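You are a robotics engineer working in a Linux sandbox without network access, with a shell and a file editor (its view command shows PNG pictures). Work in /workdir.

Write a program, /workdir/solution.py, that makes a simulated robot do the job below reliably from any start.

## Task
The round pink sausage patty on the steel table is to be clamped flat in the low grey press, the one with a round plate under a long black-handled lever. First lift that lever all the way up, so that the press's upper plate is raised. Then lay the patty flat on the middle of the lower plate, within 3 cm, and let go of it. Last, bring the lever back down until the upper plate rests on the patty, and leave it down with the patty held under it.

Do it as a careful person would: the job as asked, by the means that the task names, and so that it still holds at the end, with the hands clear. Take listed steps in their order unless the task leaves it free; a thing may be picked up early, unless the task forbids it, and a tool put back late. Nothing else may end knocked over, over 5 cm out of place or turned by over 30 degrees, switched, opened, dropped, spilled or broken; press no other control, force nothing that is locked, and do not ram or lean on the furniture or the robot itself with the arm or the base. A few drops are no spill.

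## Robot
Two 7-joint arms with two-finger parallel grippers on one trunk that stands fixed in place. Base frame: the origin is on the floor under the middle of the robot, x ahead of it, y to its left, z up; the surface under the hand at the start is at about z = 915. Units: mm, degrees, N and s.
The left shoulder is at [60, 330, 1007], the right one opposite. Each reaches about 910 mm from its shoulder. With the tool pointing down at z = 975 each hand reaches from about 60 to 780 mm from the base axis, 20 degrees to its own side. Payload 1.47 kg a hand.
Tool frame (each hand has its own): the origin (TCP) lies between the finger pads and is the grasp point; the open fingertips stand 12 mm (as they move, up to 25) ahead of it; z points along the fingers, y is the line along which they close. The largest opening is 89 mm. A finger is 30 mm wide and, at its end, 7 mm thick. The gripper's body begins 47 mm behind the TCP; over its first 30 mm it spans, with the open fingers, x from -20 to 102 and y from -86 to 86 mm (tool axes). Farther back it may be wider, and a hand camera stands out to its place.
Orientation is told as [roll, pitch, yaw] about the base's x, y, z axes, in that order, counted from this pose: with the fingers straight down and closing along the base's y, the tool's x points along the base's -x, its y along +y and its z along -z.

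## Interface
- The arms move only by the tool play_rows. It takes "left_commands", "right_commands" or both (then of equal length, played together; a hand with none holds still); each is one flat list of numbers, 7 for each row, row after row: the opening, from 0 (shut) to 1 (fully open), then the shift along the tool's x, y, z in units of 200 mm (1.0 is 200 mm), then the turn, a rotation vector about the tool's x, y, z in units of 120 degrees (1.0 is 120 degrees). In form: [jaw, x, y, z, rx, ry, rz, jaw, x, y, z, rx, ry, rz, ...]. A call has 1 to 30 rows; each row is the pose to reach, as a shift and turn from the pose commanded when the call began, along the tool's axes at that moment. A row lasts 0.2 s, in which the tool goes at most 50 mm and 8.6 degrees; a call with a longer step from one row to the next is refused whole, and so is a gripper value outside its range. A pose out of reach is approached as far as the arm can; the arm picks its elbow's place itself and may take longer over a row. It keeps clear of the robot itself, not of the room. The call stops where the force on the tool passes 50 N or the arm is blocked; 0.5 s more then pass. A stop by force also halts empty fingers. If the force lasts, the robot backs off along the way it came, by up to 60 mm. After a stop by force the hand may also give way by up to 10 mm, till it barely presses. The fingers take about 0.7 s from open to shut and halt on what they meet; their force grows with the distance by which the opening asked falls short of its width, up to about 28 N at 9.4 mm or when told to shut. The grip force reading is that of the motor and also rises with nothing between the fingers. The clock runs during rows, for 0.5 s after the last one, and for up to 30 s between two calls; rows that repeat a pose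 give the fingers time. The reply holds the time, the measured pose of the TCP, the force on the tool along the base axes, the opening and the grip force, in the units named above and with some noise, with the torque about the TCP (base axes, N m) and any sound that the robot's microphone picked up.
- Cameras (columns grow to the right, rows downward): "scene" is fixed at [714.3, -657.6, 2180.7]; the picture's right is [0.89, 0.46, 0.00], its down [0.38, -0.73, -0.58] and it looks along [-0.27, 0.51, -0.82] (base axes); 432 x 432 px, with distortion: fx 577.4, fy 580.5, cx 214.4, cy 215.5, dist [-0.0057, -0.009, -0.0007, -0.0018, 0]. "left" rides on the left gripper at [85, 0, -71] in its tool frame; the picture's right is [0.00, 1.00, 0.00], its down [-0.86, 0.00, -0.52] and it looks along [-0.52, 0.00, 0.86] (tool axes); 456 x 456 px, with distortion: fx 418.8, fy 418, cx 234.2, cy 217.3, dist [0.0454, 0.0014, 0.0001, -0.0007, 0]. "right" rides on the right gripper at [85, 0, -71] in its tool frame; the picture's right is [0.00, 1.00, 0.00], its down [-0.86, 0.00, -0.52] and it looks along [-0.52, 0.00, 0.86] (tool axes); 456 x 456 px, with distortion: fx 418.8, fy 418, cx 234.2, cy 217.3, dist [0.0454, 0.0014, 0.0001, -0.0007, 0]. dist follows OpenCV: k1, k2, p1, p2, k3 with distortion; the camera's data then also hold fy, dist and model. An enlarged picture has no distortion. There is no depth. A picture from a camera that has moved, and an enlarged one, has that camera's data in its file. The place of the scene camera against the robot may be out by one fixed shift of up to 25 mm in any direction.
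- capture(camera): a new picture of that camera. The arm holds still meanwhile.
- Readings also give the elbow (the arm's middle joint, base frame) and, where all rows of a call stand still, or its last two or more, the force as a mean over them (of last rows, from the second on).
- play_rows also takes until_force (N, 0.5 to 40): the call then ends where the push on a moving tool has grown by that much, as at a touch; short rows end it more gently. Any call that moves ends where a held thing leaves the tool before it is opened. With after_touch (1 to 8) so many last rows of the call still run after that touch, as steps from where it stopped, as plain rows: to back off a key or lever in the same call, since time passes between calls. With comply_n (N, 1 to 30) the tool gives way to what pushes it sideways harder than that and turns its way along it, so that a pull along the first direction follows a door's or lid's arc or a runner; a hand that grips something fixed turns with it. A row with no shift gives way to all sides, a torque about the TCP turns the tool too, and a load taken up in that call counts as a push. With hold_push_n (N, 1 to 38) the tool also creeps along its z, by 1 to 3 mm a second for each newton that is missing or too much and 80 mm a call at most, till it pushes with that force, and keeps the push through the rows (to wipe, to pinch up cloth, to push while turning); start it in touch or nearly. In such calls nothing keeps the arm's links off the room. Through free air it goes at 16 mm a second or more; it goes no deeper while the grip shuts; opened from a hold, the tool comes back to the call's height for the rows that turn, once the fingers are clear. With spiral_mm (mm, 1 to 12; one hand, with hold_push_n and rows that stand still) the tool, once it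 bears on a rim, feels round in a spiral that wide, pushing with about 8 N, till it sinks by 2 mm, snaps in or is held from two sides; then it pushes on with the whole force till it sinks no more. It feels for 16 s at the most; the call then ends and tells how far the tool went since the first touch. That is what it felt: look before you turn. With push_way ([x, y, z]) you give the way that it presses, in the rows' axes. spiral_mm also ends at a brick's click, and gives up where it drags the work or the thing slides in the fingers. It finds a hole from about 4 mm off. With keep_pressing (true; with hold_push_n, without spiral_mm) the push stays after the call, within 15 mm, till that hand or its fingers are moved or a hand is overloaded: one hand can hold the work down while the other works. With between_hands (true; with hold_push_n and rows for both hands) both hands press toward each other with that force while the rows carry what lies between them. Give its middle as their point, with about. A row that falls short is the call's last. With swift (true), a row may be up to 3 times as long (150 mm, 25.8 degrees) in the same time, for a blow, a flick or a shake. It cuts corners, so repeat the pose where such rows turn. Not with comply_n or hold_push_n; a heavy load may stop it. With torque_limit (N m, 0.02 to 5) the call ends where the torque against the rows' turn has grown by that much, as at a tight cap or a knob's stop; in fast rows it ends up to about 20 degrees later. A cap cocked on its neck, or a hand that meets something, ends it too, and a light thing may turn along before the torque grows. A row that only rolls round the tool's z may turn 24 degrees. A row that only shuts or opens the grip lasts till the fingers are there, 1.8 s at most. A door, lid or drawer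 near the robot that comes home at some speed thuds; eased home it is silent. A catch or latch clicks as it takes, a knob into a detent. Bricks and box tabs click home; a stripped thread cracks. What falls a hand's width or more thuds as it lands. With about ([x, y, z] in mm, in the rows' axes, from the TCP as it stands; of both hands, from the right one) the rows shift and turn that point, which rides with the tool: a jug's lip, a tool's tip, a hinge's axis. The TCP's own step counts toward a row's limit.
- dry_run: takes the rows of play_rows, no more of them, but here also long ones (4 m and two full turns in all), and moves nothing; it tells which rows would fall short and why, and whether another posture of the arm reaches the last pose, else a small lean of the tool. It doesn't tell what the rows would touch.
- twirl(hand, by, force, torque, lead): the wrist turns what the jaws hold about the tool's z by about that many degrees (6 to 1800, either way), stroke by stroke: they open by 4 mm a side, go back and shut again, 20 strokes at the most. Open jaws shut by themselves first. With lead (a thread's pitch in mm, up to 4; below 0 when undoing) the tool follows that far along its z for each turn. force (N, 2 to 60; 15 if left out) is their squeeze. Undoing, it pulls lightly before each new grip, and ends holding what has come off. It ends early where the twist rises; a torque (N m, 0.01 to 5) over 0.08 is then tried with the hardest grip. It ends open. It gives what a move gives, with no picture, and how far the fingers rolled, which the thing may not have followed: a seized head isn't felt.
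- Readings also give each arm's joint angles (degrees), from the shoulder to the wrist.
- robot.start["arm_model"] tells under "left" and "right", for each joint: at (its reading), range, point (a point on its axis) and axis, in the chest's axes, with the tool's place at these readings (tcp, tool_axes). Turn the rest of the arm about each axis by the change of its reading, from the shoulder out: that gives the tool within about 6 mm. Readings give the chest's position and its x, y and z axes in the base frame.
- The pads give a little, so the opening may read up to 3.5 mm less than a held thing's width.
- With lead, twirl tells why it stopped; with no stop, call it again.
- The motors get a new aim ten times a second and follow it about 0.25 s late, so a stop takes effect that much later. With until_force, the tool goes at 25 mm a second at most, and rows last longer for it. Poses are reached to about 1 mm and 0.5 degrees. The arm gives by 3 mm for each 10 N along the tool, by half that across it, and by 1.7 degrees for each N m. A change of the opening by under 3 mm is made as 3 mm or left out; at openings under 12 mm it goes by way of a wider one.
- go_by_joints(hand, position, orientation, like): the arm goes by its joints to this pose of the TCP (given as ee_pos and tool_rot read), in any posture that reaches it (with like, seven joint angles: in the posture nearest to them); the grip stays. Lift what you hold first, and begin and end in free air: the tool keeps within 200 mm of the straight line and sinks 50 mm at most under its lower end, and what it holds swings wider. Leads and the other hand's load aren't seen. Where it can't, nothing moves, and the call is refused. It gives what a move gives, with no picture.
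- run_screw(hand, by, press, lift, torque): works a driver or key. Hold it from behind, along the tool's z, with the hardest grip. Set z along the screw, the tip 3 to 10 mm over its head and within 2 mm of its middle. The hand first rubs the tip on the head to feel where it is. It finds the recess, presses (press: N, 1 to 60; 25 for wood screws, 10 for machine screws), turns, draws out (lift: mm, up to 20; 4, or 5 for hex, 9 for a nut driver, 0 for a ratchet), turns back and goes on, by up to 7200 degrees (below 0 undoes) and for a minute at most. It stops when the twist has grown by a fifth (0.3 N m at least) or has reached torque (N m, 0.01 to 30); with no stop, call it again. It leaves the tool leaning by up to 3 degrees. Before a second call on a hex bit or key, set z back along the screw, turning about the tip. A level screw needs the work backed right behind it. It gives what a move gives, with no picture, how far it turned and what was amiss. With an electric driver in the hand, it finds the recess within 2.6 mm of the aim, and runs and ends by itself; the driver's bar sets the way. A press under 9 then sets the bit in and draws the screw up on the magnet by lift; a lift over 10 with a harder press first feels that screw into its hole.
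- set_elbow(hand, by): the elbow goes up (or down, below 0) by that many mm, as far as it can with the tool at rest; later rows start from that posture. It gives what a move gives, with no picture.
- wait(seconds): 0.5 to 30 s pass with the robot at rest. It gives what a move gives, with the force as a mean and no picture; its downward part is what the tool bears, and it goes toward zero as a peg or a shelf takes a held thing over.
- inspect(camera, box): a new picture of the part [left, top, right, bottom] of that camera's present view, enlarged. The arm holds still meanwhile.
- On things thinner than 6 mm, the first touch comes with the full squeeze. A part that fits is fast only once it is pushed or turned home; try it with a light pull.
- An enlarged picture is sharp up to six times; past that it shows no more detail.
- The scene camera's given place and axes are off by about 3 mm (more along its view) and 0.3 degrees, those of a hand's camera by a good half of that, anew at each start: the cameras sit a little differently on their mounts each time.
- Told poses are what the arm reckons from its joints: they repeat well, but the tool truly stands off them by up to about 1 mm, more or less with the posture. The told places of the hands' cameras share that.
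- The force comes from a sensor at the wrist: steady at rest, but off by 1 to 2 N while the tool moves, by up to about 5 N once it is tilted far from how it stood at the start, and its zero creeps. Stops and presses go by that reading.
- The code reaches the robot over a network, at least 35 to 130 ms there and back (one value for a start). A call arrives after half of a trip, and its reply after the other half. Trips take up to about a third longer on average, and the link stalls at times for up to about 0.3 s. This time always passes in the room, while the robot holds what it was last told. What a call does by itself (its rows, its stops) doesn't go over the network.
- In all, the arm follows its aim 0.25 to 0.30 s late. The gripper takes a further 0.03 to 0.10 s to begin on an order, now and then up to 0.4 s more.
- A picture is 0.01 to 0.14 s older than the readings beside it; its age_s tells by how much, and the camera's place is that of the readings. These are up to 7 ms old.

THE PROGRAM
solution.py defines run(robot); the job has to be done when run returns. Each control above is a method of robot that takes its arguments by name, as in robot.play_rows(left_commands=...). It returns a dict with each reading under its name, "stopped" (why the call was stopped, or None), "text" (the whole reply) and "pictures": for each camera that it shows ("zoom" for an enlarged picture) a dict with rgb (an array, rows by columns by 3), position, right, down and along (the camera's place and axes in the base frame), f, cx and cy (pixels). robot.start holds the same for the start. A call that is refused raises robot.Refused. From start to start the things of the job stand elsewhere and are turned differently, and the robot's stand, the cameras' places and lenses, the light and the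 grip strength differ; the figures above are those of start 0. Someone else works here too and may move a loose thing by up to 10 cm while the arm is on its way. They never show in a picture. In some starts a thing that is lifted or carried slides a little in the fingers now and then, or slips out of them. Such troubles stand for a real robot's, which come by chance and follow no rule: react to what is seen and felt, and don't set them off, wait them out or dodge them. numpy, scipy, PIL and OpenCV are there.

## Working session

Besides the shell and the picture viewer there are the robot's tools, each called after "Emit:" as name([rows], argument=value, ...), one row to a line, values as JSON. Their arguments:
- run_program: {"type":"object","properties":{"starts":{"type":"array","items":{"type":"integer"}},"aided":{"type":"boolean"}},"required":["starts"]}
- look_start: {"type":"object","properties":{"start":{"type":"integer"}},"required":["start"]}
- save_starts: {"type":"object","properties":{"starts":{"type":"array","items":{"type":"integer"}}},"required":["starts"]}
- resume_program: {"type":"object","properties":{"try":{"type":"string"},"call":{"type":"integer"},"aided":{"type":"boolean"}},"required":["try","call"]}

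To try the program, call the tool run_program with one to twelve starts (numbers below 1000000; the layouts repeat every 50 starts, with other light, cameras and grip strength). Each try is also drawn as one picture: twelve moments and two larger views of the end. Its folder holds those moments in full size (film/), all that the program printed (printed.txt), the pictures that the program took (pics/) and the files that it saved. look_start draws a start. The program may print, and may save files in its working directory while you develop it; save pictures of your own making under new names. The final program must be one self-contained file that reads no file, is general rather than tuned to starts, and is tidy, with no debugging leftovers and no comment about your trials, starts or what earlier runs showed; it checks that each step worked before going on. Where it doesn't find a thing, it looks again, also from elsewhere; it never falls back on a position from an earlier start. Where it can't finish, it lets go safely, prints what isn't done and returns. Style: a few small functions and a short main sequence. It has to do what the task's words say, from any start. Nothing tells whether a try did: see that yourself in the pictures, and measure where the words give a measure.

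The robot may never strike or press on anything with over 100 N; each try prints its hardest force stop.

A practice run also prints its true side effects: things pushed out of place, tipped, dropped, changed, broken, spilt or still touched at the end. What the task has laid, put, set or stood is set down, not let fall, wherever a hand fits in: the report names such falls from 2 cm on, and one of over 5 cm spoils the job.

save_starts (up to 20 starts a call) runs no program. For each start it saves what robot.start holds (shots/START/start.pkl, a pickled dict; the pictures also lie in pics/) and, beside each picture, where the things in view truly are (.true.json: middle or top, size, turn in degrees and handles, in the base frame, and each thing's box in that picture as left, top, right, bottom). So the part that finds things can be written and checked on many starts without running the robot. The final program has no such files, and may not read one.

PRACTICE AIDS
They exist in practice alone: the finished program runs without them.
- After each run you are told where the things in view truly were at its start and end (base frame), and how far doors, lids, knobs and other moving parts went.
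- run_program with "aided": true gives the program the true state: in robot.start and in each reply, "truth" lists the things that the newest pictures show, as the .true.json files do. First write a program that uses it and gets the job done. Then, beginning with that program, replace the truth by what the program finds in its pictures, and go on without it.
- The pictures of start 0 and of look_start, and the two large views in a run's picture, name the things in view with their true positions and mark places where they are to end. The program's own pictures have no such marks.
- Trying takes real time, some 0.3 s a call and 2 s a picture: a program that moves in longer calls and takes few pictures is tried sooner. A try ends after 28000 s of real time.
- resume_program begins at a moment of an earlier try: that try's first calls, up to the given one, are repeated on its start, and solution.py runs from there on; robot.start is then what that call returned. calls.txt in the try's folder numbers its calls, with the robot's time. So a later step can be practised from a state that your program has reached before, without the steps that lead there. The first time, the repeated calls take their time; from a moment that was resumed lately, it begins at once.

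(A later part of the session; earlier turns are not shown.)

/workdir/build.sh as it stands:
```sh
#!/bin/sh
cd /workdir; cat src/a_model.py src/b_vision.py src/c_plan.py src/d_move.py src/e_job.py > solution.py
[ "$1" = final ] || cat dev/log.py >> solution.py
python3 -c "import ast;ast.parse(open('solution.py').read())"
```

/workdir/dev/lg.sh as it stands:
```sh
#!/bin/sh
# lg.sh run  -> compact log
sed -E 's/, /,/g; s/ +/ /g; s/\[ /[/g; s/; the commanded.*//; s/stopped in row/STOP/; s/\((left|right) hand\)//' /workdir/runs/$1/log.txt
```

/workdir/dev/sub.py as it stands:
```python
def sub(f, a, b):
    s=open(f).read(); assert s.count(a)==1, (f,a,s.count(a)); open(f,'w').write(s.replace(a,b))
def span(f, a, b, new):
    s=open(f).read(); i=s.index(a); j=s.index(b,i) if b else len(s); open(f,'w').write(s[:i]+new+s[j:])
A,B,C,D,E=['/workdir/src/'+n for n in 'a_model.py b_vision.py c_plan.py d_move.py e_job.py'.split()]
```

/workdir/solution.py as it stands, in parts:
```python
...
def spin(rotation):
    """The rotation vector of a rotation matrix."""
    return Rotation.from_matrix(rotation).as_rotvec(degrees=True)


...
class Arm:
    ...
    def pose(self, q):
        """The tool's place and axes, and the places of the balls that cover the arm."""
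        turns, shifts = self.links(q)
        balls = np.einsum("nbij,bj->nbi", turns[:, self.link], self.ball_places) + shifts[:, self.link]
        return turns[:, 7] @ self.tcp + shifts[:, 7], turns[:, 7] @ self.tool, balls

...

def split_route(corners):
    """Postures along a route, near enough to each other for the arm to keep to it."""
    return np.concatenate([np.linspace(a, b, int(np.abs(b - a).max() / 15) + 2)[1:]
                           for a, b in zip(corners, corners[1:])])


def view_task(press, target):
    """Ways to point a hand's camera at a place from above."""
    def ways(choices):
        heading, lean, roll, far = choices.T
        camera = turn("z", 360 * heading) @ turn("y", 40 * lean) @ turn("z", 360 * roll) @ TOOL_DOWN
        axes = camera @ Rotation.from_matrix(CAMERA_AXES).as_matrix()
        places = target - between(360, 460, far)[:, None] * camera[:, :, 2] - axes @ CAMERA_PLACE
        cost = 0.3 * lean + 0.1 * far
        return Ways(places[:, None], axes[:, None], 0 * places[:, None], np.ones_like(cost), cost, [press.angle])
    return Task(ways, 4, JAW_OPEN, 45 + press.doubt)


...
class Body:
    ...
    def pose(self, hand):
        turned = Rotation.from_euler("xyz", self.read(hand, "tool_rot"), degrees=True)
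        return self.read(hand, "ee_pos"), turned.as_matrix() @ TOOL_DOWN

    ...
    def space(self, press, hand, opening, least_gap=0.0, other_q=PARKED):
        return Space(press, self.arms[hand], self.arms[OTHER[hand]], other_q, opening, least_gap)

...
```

Emit:
run_program(starts=[707,807,857,823,830,702,705,709,720,728,736,745])

```text
start 707: the program ran to its end; ended at 607 s after 299 calls; force stops 0; side effects: none; picture: runs/047_start707/film.png
truly, at the start (base frame, mm): tortilla press lever middle [770.0, 58.0, 978.0], turned to 95.0 degrees (shut 0.0, open 102.0); sausage patty middle [507.0, -333.0, 921.0], turned 130.0 degrees; tortilla press plate top [686.0, 62.0, 930.0], turned 88.0 degrees; citrus press lever middle [558.0, -353.0, 1294.0], turned to -0.0 degrees (shut 0.0, open 110.0); can of tomato soup middle [353.0, 380.0, 971.0], turned 86.0 degrees; can of tomato soup middle [354.0, 477.0, 971.0], turned 88.0 degrees; can opener head middle [667.0, 403.0, 1147.0], slid to 0.0 (shut 0.0, open 85.0); dough ball middle [358.0, -124.0, 939.0], turned 88.0 degrees; can opener crank middle [673.0, 457.0, 1274.0], turned to 0.0 degrees (shut 0.0, open 360.0); dough ball middle [365.0, 36.0, 939.0], turned 88.0 degrees; small cookie sheet middle [361.0, -44.0, 927.0], turned 88.0 degrees
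truly, at the end (base frame, mm): tortilla press lever middle [771.0, 58.0, 965.0], turned to 99.4 degrees (shut 0.0, open 102.0); sausage patty middle [698.0, 48.0, 936.0], turned -103.0 degrees; tortilla press plate top [686.0, 62.0, 930.0], turned 88.0 degrees
truly, parts that move: tortilla press lever turns from 0 (shut) to 102 (open) degrees: 95 at the start, -0 to 100 on the way, 99.4 at the end; citrus press lever turns from 0 (shut) to 110 (open) degrees: -0 at the start, -0 to -0 on the way, -0 at the end; can opener head slides from 0 (shut) to 85 (open) mm: 0 at the start, 0 to 0 on the way, 0 at the end; can opener crank turns from 0 (shut) to 360 (open) degrees: 0 at the start, 0 to 0 on the way, 0 at the end

start 807: the program ran to its end; ended at 563 s after 282 calls; force stops 0; side effects: none; picture: runs/047_start807/film.png
truly, at the start (base frame, mm): tortilla press lever middle [770.0, 58.0, 978.0], turned to 95.0 degrees (shut 0.0, open 102.0); sausage patty middle [507.0, -333.0, 921.0], turned 130.0 degrees; tortilla press plate top [686.0, 62.0, 930.0], turned 88.0 degrees; citrus press lever middle [558.0, -353.0, 1294.0], turned to -0.0 degrees (shut 0.0, open 110.0); can of tomato soup middle [352.0, 381.0, 971.0], turned 85.0 degrees; can opener head middle [667.0, 403.0, 1147.0], slid to 0.0 (shut 0.0, open 85.0); can opener crank middle [673.0, 457.0, 1274.0], turned to 0.0 degrees (shut 0.0, open 360.0); dough ball middle [358.0, -124.0, 939.0], turned 88.0 degrees; can of tomato soup middle [354.0, 477.0, 971.0], turned 88.0 degrees; dough ball middle [365.0, 36.0, 939.0], turned 88.0 degrees; dough ball middle [361.0, -44.0, 939.0], turned 88.0 degrees; small cookie sheet middle [361.0, -44.0, 927.0], turned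 88.0 degrees
truly, at the end (base frame, mm): tortilla press lever middle [771.0, 58.0, 965.0], turned to 99.4 degrees (shut 0.0, open 102.0); sausage patty middle [698.0, 61.0, 936.0], turned -76.0 degrees; tortilla press plate top [686.0, 62.0, 930.0], turned 88.0 degrees
truly, parts that move: tortilla press lever turns from 0 (shut) to 102 (open) degrees: 95 at the start, -0 to 100.1 on the way, 99.4 at the end; citrus press lever turns from 0 (shut) to 110 (open) degrees: -0 at the start, -0 to -0 on the way, -0 at the end; can opener head slides from 0 (shut) to 85 (open) mm: 0 at the start, 0 to 0 on the way, 0 at the end; can opener crank turns from 0 (shut) to 360 (open) degrees: 0 at the start, 0 to 0 on the way, 0 at the end

start 857: the program ran to its end; ended at 502 s after 253 calls; force stops 0; side effects: none; picture: runs/047_start857/film.png
truly, at the start (base frame, mm): tortilla press lever middle [770.0, 58.0, 978.0], turned to 95.0 degrees (shut 0.0, open 102.0); sausage patty middle [507.0, -333.0, 921.0], turned 130.0 degrees; tortilla press plate top [686.0, 62.0, 930.0], turned 88.0 degrees; citrus press lever middle [558.0, -353.0, 1294.0], turned to -0.0 degrees (shut 0.0, open 110.0); can of tomato soup middle [352.0, 381.0, 971.0], turned 85.0 degrees; can opener head middle [667.0, 403.0, 1147.0], slid to 0.0 (shut 0.0, open 85.0); can opener crank middle [673.0, 457.0, 1274.0], turned to 0.0 degrees (shut 0.0, open 360.0); dough ball middle [358.0, -124.0, 939.0], turned 88.0 degrees; dough ball middle [365.0, 36.0, 939.0], turned 88.0 degrees; blender plug middle [241.0, -620.0, 990.0], turned 88.0 degrees; blender jug middle [434.0, -683.0, 1168.0], turned 88.0 degrees; blender lid middle [432.0, -708.0, 1277.0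], turned 88.0 degrees; dough ball middle [361.0, -44.0, 939.0], turned 88.0 degrees; small cookie sheet middle [361.0, -44.0, 927.0], turned 88.0 degrees; blender cord middle [294.0, -651.0, 928.0]
truly, at the end (base frame, mm): tortilla press lever middle [771.0, 58.0, 965.0], turned to 99.4 degrees (shut 0.0, open 102.0); sausage patty middle [703.0, 61.0, 936.0], turned -125.0 degrees; tortilla press plate top [686.0, 62.0, 930.0], turned 88.0 degrees
truly, parts that move: tortilla press lever turns from 0 (shut) to 102 (open) degrees: 95 at the start, -0 to 99.9 on the way, 99.4 at the end; citrus press lever turns from 0 (shut) to 110 (open) degrees: -0 at the start, -0 to -0 on the way, -0 at the end; can opener head slides from 0 (shut) to 85 (open) mm: 0 at the start, 0 to 0 on the way, 0 at the end; can opener crank turns from 0 (shut) to 360 (open) degrees: 0 at the start, 0 to 0 on the way, 0 at the end; scoop drawer slides from 0 (shut) to 338 (open) mm: 0 at the start, 0 to 0 on the way, 0 at the end; blender speed dial turns from 0 (shut) to 120 (open) degrees: 0 at the start, 0 to 0 on the way, 0 at the end

start 823: the program ran to its end; ended at 361 s after 195 calls; force stops 0; side effects: none; picture: runs/047_start823/film.png
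truly, at the start (base frame, mm): tortilla press lever middle [750.0, 225.0, 978.0], turned to 95.0 degrees (shut 0.0, open 102.0); sausage patty middle [507.0, -190.0, 921.0], turned 40.0 degrees; tortilla press plate top [667.0, 219.0, 930.0], turned 94.0 degrees; citrus press lever middle [584.0, -207.0, 1294.0], turned to -0.0 degrees (shut 0.0, open 110.0); blender plug middle [298.0, -506.0, 990.0], turned 94.0 degrees; blender jug middle [496.0, -548.0, 1168.0], turned 94.0 degrees; blender lid middle [497.0, -573.0, 1277.0], turned 94.0 degrees; blender cord middle [354.0, -532.0, 928.0]; blender middle [497.0, -573.0, 990.0], turned 94.0 degrees; blender speed dial middle [590.0, -567.0, 1000.0], turned to 0.0 degrees (shut 0.0, open 120.0); dough ball middle [360.0, -1.0, 939.0], turned 94.0 degrees; dough ball middle [350.0, 159.0, 939.0], turned 94.0 degrees
truly, at the end (base frame, mm): tortilla press lever middle [751.0, 225.0, 965.0], turned to 99.5 degrees (shut 0.0, open 102.0); sausage patty middle [671.0, 223.0, 936.0], turned -22.0 degrees; tortilla press plate top [667.0, 219.0, 930.0], turned 94.0 degrees
truly, parts that move: tortilla press lever turns from 0 (shut) to 102 (open) degrees: 95 at the start, -0 to 100 on the way, 99.5 at the end; citrus press lever turns from 0 (shut) to 110 (open) degrees: -0 at the start, -0 to -0 on the way, -0 at the end; blender speed dial turns from 0 (shut) to 120 (open) degrees: 0 at the start, 0 to 0 on the way, 0 at the end; can opener head slides from 0 (shut) to 85 (open) mm: 0 at the start, 0 to 0 on the way, 0 at the end; can opener crank turns from 0 (shut) to 360 (open) degrees: 0 at the start, 0 to 0 on the way, 0 at the end

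start 830: the program ran to its end; ended at 359 s after 200 calls; force stops 0; side effects: none; picture: runs/047_start830/film.png
truly, at the start (base frame, mm): tortilla press lever middle [735.0, 227.0, 978.0], turned to 95.0 degrees (shut 0.0, open 102.0); sausage patty middle [436.0, -147.0, 921.0], turned 104.0 degrees; tortilla press plate top [652.0, 218.0, 930.0], turned 96.0 degrees; citrus press lever middle [587.0, -211.0, 1294.0], turned to -0.0 degrees (shut 0.0, open 110.0); blender plug middle [314.0, -522.0, 990.0], turned 96.0 degrees; blender jug middle [514.0, -556.0, 1168.0], turned 96.0 degrees; blender lid middle [517.0, -581.0, 1277.0], turned 96.0 degrees; blender cord middle [371.0, -546.0, 928.0]; blender middle [517.0, -581.0, 990.0], turned 96.0 degrees; dough ball middle [355.0, -15.0, 939.0], turned 96.0 degrees; blender speed dial middle [609.0, -571.0, 1000.0], turned to 0.0 degrees (shut 0.0, open 120.0)
truly, at the end (base frame, mm): tortilla press lever middle [736.0, 227.0, 966.0], turned to 99.2 degrees (shut 0.0, open 102.0); sausage patty middle [652.0, 214.0, 936.0], turned 89.0 degrees; tortilla press plate top [652.0, 218.0, 930.0], turned 96.0 degrees
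truly, parts that move: tortilla press lever turns from 0 (shut) to 102 (open) degrees: 95 at the start, -0 to 100.2 on the way, 99.2 at the end; citrus press lever turns from 0 (shut) to 110 (open) degrees: -0 at the start, -0 to -0 on the way, -0 at the end; blender speed dial turns from 0 (shut) to 120 (open) degrees: 0 at the start, 0 to 0 on the way, 0 at the end; can opener head slides from 0 (shut) to 85 (open) mm: 0 at the start, 0 to 0 on the way, 0 at the end

start 702: the program ran to its end; ended at 244 s after 149 calls; force stops 0; side effects: none; picture: runs/047_start702/film.png
truly, at the start (base frame, mm): tortilla press lever middle [481.0, -15.0, 978.0], turned to 95.0 degrees (shut 0.0, open 102.0); sausage patty middle [631.0, 275.0, 921.0], turned -134.0 degrees; tortilla press plate top [565.0, -14.0, 930.0], turned -89.0 degrees; can opener crank middle [602.0, -407.0, 1274.0], turned to 0.0 degrees (shut 0.0, open 360.0); can opener head middle [605.0, -353.0, 1147.0], slid to 0.0 (shut 0.0, open 85.0); orange half middle [484.0, 258.0, 933.0], turned -89.0 degrees; citrus press lever middle [668.0, 408.0, 1294.0], turned to -0.0 degrees (shut 0.0, open 110.0); juice glass middle [415.0, 574.0, 958.0], turned -89.0 degrees; orange half middle [510.0, 172.0, 933.0], turned -89.0 degrees
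truly, at the end (base frame, mm): tortilla press lever middle [480.0, -15.0, 965.0], turned to 99.4 degrees (shut 0.0, open 102.0); sausage patty middle [564.0, -16.0, 936.0], turned 147.0 degrees; tortilla press plate top [565.0, -14.0, 930.0], turned -89.0 degrees
truly, parts that move: tortilla press lever turns from 0 (shut) to 102 (open) degrees: 95 at the start, -0 to 100 on the way, 99.4 at the end; can opener crank turns from 0 (shut) to 360 (open) degrees: 0 at the start, 0 to 0 on the way, 0 at the end; can opener head slides from 0 (shut) to 85 (open) mm: 0 at the start, 0 to 0 on the way, 0 at the end; citrus press lever turns from 0 (shut) to 110 (open) degrees: -0 at the start, -0 to -0 on the way, -0 at the end; rolling pin drawer slides from 0 (shut) to 338 (open) mm: 0 at the start, 0 to 0 on the way, 0 at the end; scoop drawer slides from 0 (shut) to 338 (open) mm: 0 at the start, 0 to 0 on the way, 0 at the end

start 705: the program ran to its end; ended at 243 s after 150 calls; force stops 0; side effects: none; picture: runs/047_start705/film.png
truly, at the start (base frame, mm): tortilla press lever middle [441.0, -105.0, 978.0], turned to 95.0 degrees (shut 0.0, open 102.0); sausage patty middle [665.0, -14.0, 921.0], turned -8.0 degrees; tortilla press plate top [524.0, -114.0, 930.0], turned -96.0 degrees; juice glass middle [450.0, 488.0, 958.0], turned -96.0 degrees; citrus press lever middle [680.0, 291.0, 1294.0], turned to -0.0 degrees (shut 0.0, open 110.0); orange half middle [419.0, 137.0, 933.0], turned -96.0 degrees; orange half middle [434.0, 49.0, 933.0], turned -96.0 degrees; can opener crank middle [511.0, -509.0, 1274.0], turned to 0.0 degrees (shut 0.0, open 360.0); can opener head middle [521.0, -456.0, 1147.0], slid to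 0.0 (shut 0.0, open 85.0)
truly, at the end (base frame, mm): tortilla press lever middle [440.0, -105.0, 964.0], turned to 99.7 degrees (shut 0.0, open 102.0); sausage patty middle [524.0, -116.0, 936.0], turned 26.0 degrees; tortilla press plate top [524.0, -114.0, 930.0], turned -96.0 degrees
truly, parts that move: tortilla press lever turns from 0 (shut) to 102 (open) degrees: 95 at the start, -0 to 100.4 on the way, 99.7 at the end; citrus press lever turns from 0 (shut) to 110 (open) degrees: -0 at the start, -0 to -0 on the way, -0 at the end; can opener crank turns from 0 (shut) to 360 (open) degrees: 0 at the start, 0 to 0 on the way, 0 at the end; can opener head slides from 0 (shut) to 85 (open) mm: 0 at the start, 0 to 0 on the way, 0 at the end; rolling pin drawer slides from 0 (shut) to 338 (open) mm: 0 at the start, 0 to 0 on the way, 0 at the end; scoop drawer slides from 0 (shut) to 338 (open) mm: 0 at the start, 0 to 0 on the way, 0 at the end

start 709: the program ran to its end; ended at 335 s after 190 calls; force stops 0; side effects: none; picture: runs/047_start709/film.png
truly, at the start (base frame, mm): tortilla press lever middle [477.0, -147.0, 978.0], turned to 95.0 degrees (shut 0.0, open 102.0); sausage patty middle [644.0, 94.0, 921.0], turned -109.0 degrees; tortilla press plate top [561.0, -153.0, 930.0], turned -94.0 degrees; juice glass middle [462.0, 445.0, 958.0], turned -94.0 degrees; citrus press lever middle [700.0, 258.0, 1294.0], turned to -0.0 degrees (shut 0.0, open 110.0); orange half middle [499.0, 125.0, 933.0], turned -94.0 degrees
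truly, at the end (base frame, mm): tortilla press lever middle [476.0, -147.0, 966.0], turned to 99.2 degrees (shut 0.0, open 102.0); sausage patty middle [563.0, -152.0, 936.0], turned -79.0 degrees; tortilla press plate top [561.0, -153.0, 930.0], turned -94.0 degrees
truly, parts that move: tortilla press lever turns from 0 (shut) to 102 (open) degrees: 95 at the start, -0 to 100.2 on the way, 99.2 at the end; citrus press lever turns from 0 (shut) to 110 (open) degrees: -0 at the start, -0 to -0 on the way, -0 at the end; rolling pin drawer slides from 0 (shut) to 338 (open) mm: 0 at the start, 0 to 0 on the way, 0 at the end; scoop drawer slides from 0 (shut) to 338 (open) mm: 0 at the start, 0 to 0 on the way, 0 at the end

start 720: the program ran to its end; ended at 322 s after 174 calls; force stops 0; side effects: none; picture: runs/047_start720/film.png
truly, at the start (base frame, mm): tortilla press lever middle [407.0, -120.0, 978.0], turned to 95.0 degrees (shut 0.0, open 102.0); sausage patty middle [545.0, 111.0, 921.0], turned -123.0 degrees; citrus press lever middle [630.0, 286.0, 1294.0], turned to -0.0 degrees (shut 0.0, open 110.0); juice glass middle [393.0, 473.0, 958.0], turned -94.0 degrees; orange half middle [383.0, 215.0, 933.0], turned -94.0 degrees; orange half middle [400.0, 127.0, 933.0], turned -94.0 degrees; can opener head middle [501.0, -467.0, 1147.0], slid to 0.0 (shut 0.0, open 85.0)
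truly, at the end (base frame, mm): tortilla press lever middle [406.0, -120.0, 966.0], turned to 99.1 degrees (shut 0.0, open 102.0); sausage patty middle [493.0, -125.0, 936.0], turned -128.0 degrees; tortilla press plate top [491.0, -126.0, 930.0], turned -94.0 degrees
truly, parts that move: tortilla press lever turns from 0 (shut) to 102 (open) degrees: 95 at the start, -0 to 100.2 on the way, 99.1 at the end; citrus press lever turns from 0 (shut) to 110 (open) degrees: -0 at the start, -0 to -0 on the way, -0 at the end; can opener head slides from 0 (shut) to 85 (open) mm: 0 at the start, 0 to 0 on the way, 0 at the end; rolling pin drawer slides from 0 (shut) to 338 (open) mm: 0 at the start, 0 to 0 on the way, 0 at the end; scoop drawer slides from 0 (shut) to 338 (open) mm: 0 at the start, 0 to 0 on the way, 0 at the end

start 728: the program ran to its end; ended at 248 s after 145 calls; force stops 0; side effects: none; picture: runs/047_start728/film.png
truly, at the start (base frame, mm): tortilla press lever middle [468.0, -64.0, 978.0], turned to 95.0 degrees (shut 0.0, open 102.0); sausage patty middle [640.0, 120.0, 921.0], turned -38.0 degrees; tortilla press plate top [552.0, -59.0, 930.0], turned -87.0 degrees; citrus press lever middle [638.0, 367.0, 1294.0], turned to -0.0 degrees (shut 0.0, open 110.0); orange half middle [487.0, 211.0, 933.0], turned -87.0 degrees; juice glass middle [379.0, 522.0, 958.0], turned -87.0 degrees; orange half middle [515.0, 126.0, 933.0], turned -87.0 degrees; scoop drawer middle [531.0, 361.0, 799.0], slid to 0.0 (shut 0.0, open 338.0); can opener crank middle [604.0, -451.0, 1274.0], turned to 0.0 degrees (shut 0.0, open 360.0)
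truly, at the end (base frame, mm): tortilla press lever middle [467.0, -64.0, 966.0], turned to 99.3 degrees (shut 0.0, open 102.0); sausage patty middle [552.0, -60.0, 936.0], turned -71.0 degrees; tortilla press plate top [552.0, -59.0, 930.0], turned -87.0 degrees
truly, parts that move: tortilla press lever turns from 0 (shut) to 102 (open) degrees: 95 at the start, -0 to 100.1 on the way, 99.3 at the end; citrus press lever turns from 0 (shut) to 110 (open) degrees: -0 at the start, -0 to -0 on the way, -0 at the end; scoop drawer slides from 0 (shut) to 338 (open) mm: 0 at the start, 0 to 0 on the way, 0 at the end; can opener crank turns from 0 (shut) to 360 (open) degrees: 0 at the start, 0 to 0 on the way, 0 at the end; can opener head slides from 0 (shut) to 85 (open) mm: 0 at the start, 0 to 0 on the way, 0 at the end; rolling pin drawer slides from 0 (shut) to 338 (open) mm: 0 at the start, 0 to 0 on the way, 0 at the end

start 736: the program ran to its end; ended at 252 s after 152 calls; force stops 0; side effects: none; picture: runs/047_start736/film.png
truly, at the start (base frame, mm): tortilla press lever middle [433.0, -108.0, 978.0], turned to 95.0 degrees (shut 0.0, open 102.0); sausage patty middle [478.0, 41.0, 921.0], turned 41.0 degrees; orange half middle [426.0, 270.0, 933.0], turned -96.0 degrees; juice glass middle [441.0, 484.0, 958.0], turned -96.0 degrees; citrus press lever middle [672.0, 288.0, 1294.0], turned to -0.0 degrees (shut 0.0, open 110.0); orange half middle [441.0, 182.0, 933.0], turned -96.0 degrees; can opener head middle [514.0, -459.0, 1147.0], slid to 0.0 (shut 0.0, open 85.0)
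truly, at the end (base frame, mm): tortilla press lever middle [433.0, -108.0, 966.0], turned to 99.3 degrees (shut 0.0, open 102.0); sausage patty middle [518.0, -115.0, 936.0], turned 55.0 degrees
truly, parts that move: tortilla press lever turns from 0 (shut) to 102 (open) degrees: 95 at the start, -0 to 100.3 on the way, 99.3 at the end; citrus press lever turns from 0 (shut) to 110 (open) degrees: -0 at the start, -0 to -0 on the way, -0 at the end; can opener head slides from 0 (shut) to 85 (open) mm: 0 at the start, 0 to 0 on the way, 0 at the end; rolling pin drawer slides from 0 (shut) to 338 (open) mm: 0 at the start, 0 to 0 on the way, 0 at the end; scoop drawer slides from 0 (shut) to 338 (open) mm: 0 at the start, 0 to 0 on the way, 0 at the end

start 745: the program ran to its end; ended at 253 s after 157 calls; force stops 0; side effects: none; picture: runs/047_start745/film.png
truly, at the start (base frame, mm): tortilla press lever middle [465.0, -77.0, 978.0], turned to 95.0 degrees (shut 0.0, open 102.0); sausage patty middle [562.0, 223.0, 921.0], turned -155.0 degrees; tortilla press plate top [549.0, -80.0, 930.0], turned -92.0 degrees; orange half middle [430.0, 249.0, 933.0], turned -92.0 degrees; juice glass middle [433.0, 515.0, 958.0], turned -92.0 degrees; citrus press lever middle [676.0, 335.0, 1294.0], turned to -0.0 degrees (shut 0.0, open 110.0); orange half middle [450.0, 162.0, 933.0], turned -92.0 degrees
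truly, at the end (base frame, mm): tortilla press lever middle [464.0, -77.0, 965.0], turned to 99.4 degrees (shut 0.0, open 102.0); sausage patty middle [550.0, -81.0, 936.0], turned 163.0 degrees; tortilla press plate top [549.0, -80.0, 930.0], turned -92.0 degrees
truly, parts that move: tortilla press lever turns from 0 (shut) to 102 (open) degrees: 95 at the start, -0 to 100.2 on the way, 99.4 at the end; citrus press lever turns from 0 (shut) to 110 (open) degrees: -0 at the start, -0 to -0 on the way, -0 at the end; rolling pin drawer slides from 0 (shut) to 338 (open) mm: 0 at the start, 0 to 0 on the way, 0 at the end; scoop drawer slides from 0 (shut) to 338 (open) mm: 0 at the start, 0 to 0 on the way, 0 at the end
```

```bash
cd /workdir; cat runs/047_*/log.txt | grep -c REFUSED; grep -hoE "go_b dq[0-9]+" runs/047_*/log.txt | sed 's/go_b dq//' | sort -n | uniq -c | tail -8 | tr '\n' ';'; echo; for d in runs/047_*; do echo "== $d lifts $(grep -c '>> lift_patty' $d/log.txt) $(grep -E '>> (swing_lever|work_lever)' $d/log.txt | awk '{print $3}' | tr '\n' ' ')"; dev/lg.sh $(basename $d) | grep -E "STOP|blocked|stopped|go_b dq([3-9][0-9]|[0-9]{3})" | grep -v "as was asked" | cut -c1-230; cat $d/printed.txt; done; head -20 runs/047_start709/calls.txt; grep -i -c "left the tool" runs/047_start709/calls.txt
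```

```text
1
      2 18;      1 19;      1 20;      1 21;      1 24;      1 32;      1 36;      1 187;
== runs/047_start702 lifts 1 bears True bears True 
== runs/047_start705 lifts 1 bears True bears True 
== runs/047_start707 lifts 3 stalls bears True bears True 
#45 go_b dq32 90.7 l [636.5,61.0,1228.0] [49.1,35.8,-171.8] F [0.2,-0.2,0.0] op 55.9 0.1 q [-88 -29 81 94 83 68 -27] 
#52 play n4 105.6 l [861.4,53.8,992.6] [76.9,36.4,-146.2] F [6.0,0.5,-4.0] op 30.4 2.7 q [-133 -79 102 67 156 65 -39] STOP 4 : the arm was blocked (hand on something outside)
#282 play n3 583.9 l [893.7,39.9,965.8] [71.5,22.9,-145.7] F [-3.0,0.2,2.7] op 30.4 1.7 q [23 70 -26 38 106 40 -27] STOP 3 : the arm was blocked (hand on something outside)
== runs/047_start709 lifts 3 bears True bears True 
#99 play n19 155.3 r [586.0,-92.6,966.4] [0.3,-14.9,-3.7] F [0.0,-0.1,0.1] op 70.8 0.1 q [34 12 -8 107 -7 49 -146] STOP 11 : the held thing left the tool
#114 play n4 181.3 r [619.1,-32.9,967.1] [0.3,-3.2,-63.8] F [-0.3,-0.1,-0.1] op 72.0 0.1 q [18 34 18 71 -14 77 -81] STOP 4 : the held thing left the tool
== runs/047_start720 lifts 2 bears True bears True 
#101 play n4 166.1 l [520.7,66.3,964.0] [-0.1,-5.3,16.2] F [0.4,0.1,0.2] op 70.8 0.0 q [30 9 2 107 -5 60 -130] STOP 4 : the held thing left the tool
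== runs/047_start728 lifts 1 bears True bears True 
== runs/047_start736 lifts 1 bears True bears True 
== runs/047_start745 lifts 1 bears True bears True 
#100 play n9 160.3 l [546.6,-80.5,960.5] [-0.1,-9.4,1.4] F [0.1,0.5,0.1] op 70.8 0.6 q [26 30 22 82 -19 65 -127] STOP 4 : the held thing left the tool
== runs/047_start807 lifts 2 stalls bears True bears True 
#38 go_b dq187 77.7 l [234.8,243.8,1418.7] [107.4,2.7,153.4] F [0.1,-0.9,0.6] op 56.0 0.0 q [91 -48 -60 100 -116 -84 -170] 
#64 play n4 111.1 l [859.1,57.1,994.3] [77.0,36.5,-146.1] F [4.3,0.3,-3.1] op 30.8 2.0 q [47 76 -75 68 153 65 -41] STOP 4 : the arm was blocked (hand on something outside)
#231 go_b dq36 482.7 l [266.0,261.7,1335.2] [78.3,68.6,160.7] F [0.4,-1.4,0.8] op 56.4 0.1 q [-14 -32 -21 120 73 130 -72] 
#263 play n3 538.4 l [895.9,45.6,969.1] [72.7,23.4,-144.9] F [-0.9,-2.0,2.8] op 30.0 1.6 q [20 69 -19 38 102 38 -29] STOP 3 : the arm was blocked (hand on something outside)
== runs/047_start823 lifts 2 bears True bears True 
== runs/047_start830 lifts 2 bears True bears True 
== runs/047_start857 lifts 2 stalls bears True bears True 
#49 play n4 99.8 l [862.6,58.2,994.1] [77.1,37.3,-146.0] F [2.1,0.7,-3.7] op 30.4 2.5 q [-133 -78 102 67 156 65 -40] STOP 4 : the arm was blocked (hand on something outside)
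#158 play n26 302.7 r [801.2,-85.2,975.0] [-0.2,-29.3,-9.1] F [-0.1,-0.3,0.3] op 71.2 0.0 q [32 50 -20 54 1 52 -149] STOP 26 : the held thing left the tool
#238 play n3 480.7 l [894.9,43.6,970.0] [72.4,23.9,-145.1] F [-2.6,-1.7,1.9] op 30.4 1.7 q [18 68 -10 38 95 35 -30] STOP 3 : the arm was blocked (hand on something outside)
1 0.1 s capture
2 6.6 s go_by_joints
3 7.6 s go_by_joints
4 8.6 s go_by_joints
5 9.7 s go_by_joints
6 10.7 s go_by_joints
7 11.8 s go_by_joints
8 12.9 s go_by_joints
9 13.9 s go_by_joints
10 15.0 s go_by_joints
11 16.0 s go_by_joints
12 17.2 s go_by_joints
13 18.2 s go_by_joints
14 19.2 s go_by_joints
15 21.2 s go_by_joints
16 22.4 s go_by_joints
17 23.4 s go_by_joints
18 24.4 s go_by_joints
19 25.4 s go_by_joints
20 26.4 s go_by_joints
0
```

```bash
cd /workdir && dev/lg.sh 047_start807 | awk '/^#29 /{p=1} /^#62 /{p=0} p' | cut -c1-220; echo; dev/lg.sh 047_start707 | grep -E "^#[0-9]+ (capture|play n(30|[12][0-9]))|lift_patty|plan_move|find_patty|home_in" | cut -c1-200 | tail -50
```

```text
#29 go_b dq1 38.0 l [327.0,321.0,1389.5] [13.6,22.9,169.9] F [0.9,-0.5,0.1] op 88.8 0.0 q [15 -26 -16 72 11 114 -6] 
#30 go_b dq1 39.1 l [200.8,335.8,1384.9] [7.7,21.3,173.4] F [0.8,-0.2,0.1] op 88.8 0.1 q [7 -41 -8 76 6 124 -4] 
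#31 go_b dq1 40.3 l [80.5,329.7,1355.0] [0.0,20.2,-179.9] F [0.3,0.3,-0.4] op 88.8 0.1 q [1 -55 0 80 0 135 1] 
#32 capture {'camera': 'scene'}
>> fit_press Press [593.9 61.6 -1.9] fruit [] [1.7s]
>> note_fruit None [array([732.3,-129.8, 915. ]),array([743.5,-211.8, 915. ])] [0.1s]
 disc [502. -328.9 915. ] 0.89
>> find_patty [502. -328.9 915. ] [0.0s]
>> search Plan left score 0.17 room 0.33 choice [29. 2. 10. 85. 33. 99. 87.] q [56. 63. -74. 92. 145. 71. -46.] [0.6s]
>> search Plan right score 0.06 room 0.11 choice [73. 31. 4. 13. 57. 4. 71.] q [65. 61. -66. 87. 156. 49. -52.] [0.5s]
>> search Plan left score 0.21 room 0.40 choice [4. 18. 0. 86. 24. 99. 77.] q [60. 73. -83. 96. 154. 77. -40.] [2.5s]
>> search Plan right score 0.08 room 0.16 choice [76. 0. 0. 13. 79. 0. 42.] q [-110. -76. 97. 88. 158. 55. -35.] [2.6s]
>> search Plan left score 0.21 room 0.40 choice [6. 4. 0. 86. 25. 98. 78.] q [60. 73. -83. 96. 155. 77. -40.] [4.0s]
>> search Plan right score 0.08 room 0.16 choice [100. 3. 0. 13. 78. 0. 30.] q [71. 77. -84. 89. 159. 55. -34.] [3.9s]
>> search Plan left score 0.21 room 0.40 choice [23. 19. 1. 86. 25. 100. 78.] q [60. 73. -84. 96. 154. 77. -40.] [3.9s]
>> search Plan right score 0.08 room 0.16 choice [72. 4. 0. 12. 75. 0. 34.] q [71. 75. -81. 89. 159. 53. -37.] [3.9s]
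#33 play n3 66.3 l [81.1,329.9,1355.1] [0.0,20.0,-179.9] F [0.5,-0.1,-0.2] op 56.0 0.1 q [1 -55 0 80 0 135 1] 
#34 go_b dq0 68.3 l [118.9,305.9,1347.0] [16.8,20.2,170.0] F [0.6,-0.3,0.0] op 56.0 0.0 q [12 -56 -9 89 14 127 3] 
#35 go_b dq0 69.3 l [142.3,275.9,1353.5] [37.1,20.7,163.6] F [0.0,-0.6,0.0] op 56.0 0.2 q [22 -56 -17 97 29 119 5] 
#36 go_b dq1 70.4 l [161.1,253.1,1374.4] [60.1,18.7,160.2] F [0.2,-1.0,-0.2] op 56.0 0.0 q [33 -57 -26 106 43 111 7] 
#37 go_b dq5 71.5 l [187.2,244.7,1402.3] [84.1,13.1,157.9] F [-0.6,-0.8,0.6] op 56.0 0.1 q [39 -55 -35 114 60 107 8] 
#38 go_b dq187 77.7 l [234.8,243.8,1418.7] [107.4,2.7,153.4] F [0.1,-0.9,0.6] op 56.0 0.0 q [91 -48 -60 100 -116 -84 -170] 
#39 go_by_joints REFUSED it found no way there; nothing moved {'hand': 'left','position': array([303.6, 234.5,1409. ]),'orientation': array([130. ,-11. ,143.9]),'like': array([65.4,-59.2,-52.7,132.6, 86. , 86.6, 14.3])}
#40 go_b dq1 79.7 l [291.9,190.1,1446.2] [118.2,-12.5,156.4] F [0.3,-1.1,0.7] op 56.0 0.0 q [95 -46 -64 104 -104 -72 -167] 
#41 go_b dq1 80.7 l [359.8,139.4,1448.0] [127.5,-30.7,157.8] F [0.5,-0.7,0.7] op 56.0 0.0 q [98 -43 -67 110 -91 -59 -165] 
#42 go_b dq5 81.7 l [432.0,90.8,1416.2] [135.2,-50.6,157.4] F [1.2,-1.1,0.3] op 56.0 0.2 q [100 -37 -71 115 -78 -49 -161] 
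#43 go_b dq3 82.8 l [494.4,46.0,1349.5] [146.1,-71.9,152.0] F [1.5,-1.1,0.1] op 56.0 0.0 q [105 -37 -75 119 -69 -35 -158] 
#44 go_b dq1 83.9 l [532.4,10.7,1251.8] [-69.1,-85.0,11.9] F [0.9,-1.5,0.0] op 56.0 0.0 q [110 -36 -77 125 -58 -20 -157] 
#45 go_b dq0 84.9 l [573.1,27.3,1247.6] [-77.1,-60.9,27.5] F [1.7,-0.7,0.2] op 56.0 0.1 q [110 -35 -77 122 -45 -13 -144] 
#46 go_b dq1 86.0 l [603.3,42.3,1240.2] [-76.4,-36.6,34.4] F [1.1,-0.9,-0.1] op 56.0 0.0 q [111 -34 -78 120 -32 -7 -130] 
#47 go_b dq2 87.0 l [623.9,56.0,1231.4] [-73.9,-12.2,41.3] F [1.2,-0.9,0.1] op 56.0 0.0 q [111 -31 -78 117 -20 -1 -115] 
#48 go_b dq1 88.1 l [635.5,63.9,1221.5] [-69.6,11.4,48.8] F [1.4,-0.8,-0.4] op 56.0 0.0 q [111 -30 -78 115 -8 5 -100] 
#49 go_b dq0 89.3 l [638.6,65.3,1214.8] [-61.1,34.2,59.2] F [1.4,-0.7,0.0] op 56.0 0.0 q [112 -28 -79 112 2 11 -85] 
#50 go_b dq1 90.4 l [632.7,59.5,1213.3] [-42.7,54.6,79.1] F [1.4,-0.3,0.1] op 56.0 0.0 q [112 -26 -79 109 13 17 -69] 
#51 go_b dq1 91.5 l [623.3,48.1,1217.9] [2.1,65.2,124.0] F [1.7,-0.9,-0.2] op 56.0 0.0 q [112 -25 -79 107 25 23 -55] 
#52 go_b dq1 92.5 l [625.7,55.8,1206.4] [17.2,60.5,143.1] F [0.5,-0.3,0.2] op 56.0 0.1 q [107 -14 -80 105 40 29 -54] 
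#53 go_b dq5 93.6 l [629.3,57.2,1193.0] [28.9,55.3,158.7] F [1.1,-0.6,0.1] op 56.0 0.1 q [96 -2 -76 104 56 36 -53] 
#54 go_b dq4 94.6 l [640.5,56.1,1177.3] [37.6,50.9,171.4] F [0.7,-0.9,0.4] op 56.0 0.1 q [92 6 -76 103 67 39 -50] 
#55 go_b dq4 95.7 l [657.4,52.3,1158.9] [45.4,46.4,-177.5] F [1.1,-0.9,-0.2] op 56.0 0.0 q [87 16 -77 102 80 44 -48] 
#56 go_b dq3 96.7 l [681.7,52.0,1137.0] [52.3,43.2,-167.8] F [1.5,-0.5,-0.1] op 56.0 0.0 q [82 27 -78 100 95 50 -47] 
#57 go_b dq3 97.8 l [710.0,55.7,1111.8] [58.9,39.9,-159.9] F [1.3,-0.6,0.1] op 56.0 0.1 q [76 38 -79 99 109 56 -46] 
#58 go_b dq3 98.9 l [741.2,67.4,1081.3] [65.4,37.1,-152.5] F [1.4,-0.6,0.1] op 56.0 0.0 q [71 48 -79 98 123 62 -44] 
#59 go_b dq4 99.9 l [772.4,88.4,1046.6] [71.6,35.2,-146.4] F [1.2,-0.7,0.1] op 56.0 0.0 q [65 58 -80 96 138 68 -44] 
#60 go_b dq4 101.0 l [797.7,120.0,1009.4] [76.9,33.4,-142.2] F [1.5,-0.8,0.1] op 56.0 0.1 q [59 68 -80 95 151 75 -43] 
#61 play n6 105.2 l [859.6,58.6,991.8] [76.8,33.4,-141.8] F [1.6,-0.6,-0.3] op 56.0 0.0 q [50 76 -76 70 154 61 -37] 

#1 capture {'camera': 'scene'}
#25 capture {'camera': 'left'}
#32 capture {'camera': 'scene'}
>> find_patty [506.5 -336.3 915. ] [0.1s]
#143 capture {'camera': 'scene'}
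#144 capture {'camera': 'scene'}
>> find_patty [506.5 -336.3 915. ] [0.1s]
>> plan_move (carry_task,[662.1 -81.1 915. ],Plan left score 0.63 room 0.97 choice [95. 92. 60. 59. 0. 33. 45. 54. 23. 56.] q [46. 48. 42. 64. -79. 69. 87.]) [41.5s]
#159 capture {'camera': 'left'}
>> find_patty [509.8 -336.6 915. ] [0.1s]
#161 capture {'camera': 'left'}
>> find_patty [508.1 -336.3 915. ] [0.1s]
>> home_in Plan left score 0.63 room 0.97 choice [95. 92. 60. 59. 0. 33. 45. 54. 23. 56.] q [46. 48. 42. 64. -79. 69. 87.] [1.6s]
#162 play n18 310.4 l [508.0,-336.0,939.9] [-0.1,46.6,168.8] F [-0.3,-0.2,0.3] op 88.8 0.1 q [49 60 35 51 -78 63 82] 
>> lift_patty True [0.0s]
#165 play n17 317.7 l [661.1,-82.6,978.0] [0.2,46.8,-165.9] F [-0.4,-0.1,-0.4] op 74.4 9.5 q [22 40 33 77 -73 62 93] 
#166 play n20 322.3 l [660.9,-81.9,940.3] [0.4,46.9,-165.7] F [-0.4,0.3,3.0] op 74.4 9.3 q [23 42 31 79 -75 59 97] 
#169 capture {'camera': 'left'}
>> find_patty [663.7 -83.8 915. ] [0.1s]
>> plan_move (carry_task,[802. -87. 915.],Plan right score 0.59 room 0.93 choice [82. 6. 55. 89. 74. 65. 62. 69. 61. 46.] q [32. 6. -7. 115. -21. 29. 35.]) [91.3s]
#197 capture {'camera': 'right'}
>> find_patty [660.1 -82.3 915. ] [0.1s]
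#199 capture {'camera': 'right'}
>> find_patty [659.6 -82.1 915. ] [0.1s]
>> home_in Plan right score 0.59 room 0.93 choice [82. 6. 55. 89. 74. 65. 62. 69. 61. 46.] q [32. 6. -7. 115. -21. 29. 35.] [2.7s]
#200 play n18 399.7 r [659.1,-81.9,940.7] [-0.1,33.6,-174.1] F [0.1,-0.3,-0.2] op 88.8 0.1 q [32 18 -9 111 -21 20 36] 
>> lift_patty True [0.0s]
#203 play n16 407.7 r [796.8,-92.8,983.9] [-0.1,33.5,-160.7] F [0.0,-0.3,-0.4] op 74.0 8.8 q [14 40 6 72 -4 36 1] 
#204 play n23 413.2 r [796.8,-92.5,940.9] [0.0,33.4,-160.6] F [0.4,-0.5,0.7] op 74.0 8.3 q [14 42 6 75 -5 30 1] STOP 23 : the force on the tool changed by as much as was asked
#207 capture {'camera': 'right'}
>> find_patty [798.8 -92.6 915. ] [0.1s]
>> plan_move (carry_task,[688. 58. 930.],Plan right score 0.38 room 0.70 choice [92. 97. 84. 78. 100. 88. 51. 57. 48. 62.] q [72. 45. -66. 95. 60. 28. -23.]) [25.3s]
#219 capture {'camera': 'right'}
>> find_patty [799.5 -92.4 915. ] [0.1s]
#221 capture {'camera': 'right'}
>> find_patty [798.8 -92.4 915. ] [0.1s]
>> home_in Plan right score 0.38 room 0.70 choice [92. 97. 84. 78. 100. 88. 51. 57. 48. 62.] q [72. 45. -66. 95. 60. 28. -23.] [1.4s]
#222 play n18 465.5 r [797.5,-92.6,940.4] [0.1,43.5,-172.3] F [0.3,-0.3,-0.3] op 88.3 0.0 q [57 54 -53 80 60 25 -21] 
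>> lift_patty True [0.0s]
#225 play n15 472.7 r [698.4,46.2,979.7] [0.1,43.1,-83.3] F [0.2,-0.4,-0.9] op 74.8 9.1 q [28 54 -23 46 63 81 -92] 
#226 play n14 476.1 r [698.2,46.2,955.9] [0.1,43.1,-83.3] F [1.2,-0.1,2.4] op 74.8 9.6 q [29 55 -23 50 63 78 -95] 
#229 capture {'camera': 'right'}
>> find_patty [697.7 48.4 930. ] [0.1s]
#298 capture {'camera': 'scene'}
#299 capture {'camera': 'scene'}
>> find_patty None [0.1s]
```

```bash
cd /workdir/dev && python3 - <<'E'
from sub import *
span(C,"def split_route(","\n\ndef view_task",'''def split_route(arm, corners):
    """Postures along a route, so near to each other in the joints and the tool's turn that the arm keeps to it."""
    for a, b in zip(corners, corners[1:]):
        axes = arm.pose(np.linspace(a, b, 11))[1]
        tool_turn = 10 * np.linalg.norm(spin(np.swapaxes(axes[:-1], 1, 2) @ axes[1:]), axis=1).max()
        yield from np.linspace(a, b, int(max(np.abs(b - a).max(), tool_turn) / 16) + 2)[1:]
''')
sub(D,"split_route(corners)","split_route(space.arm, corners)")
E
cd .. && ./build.sh final && awk 'length>120' solution.py; ./build.sh
```

```text
(no output)
```

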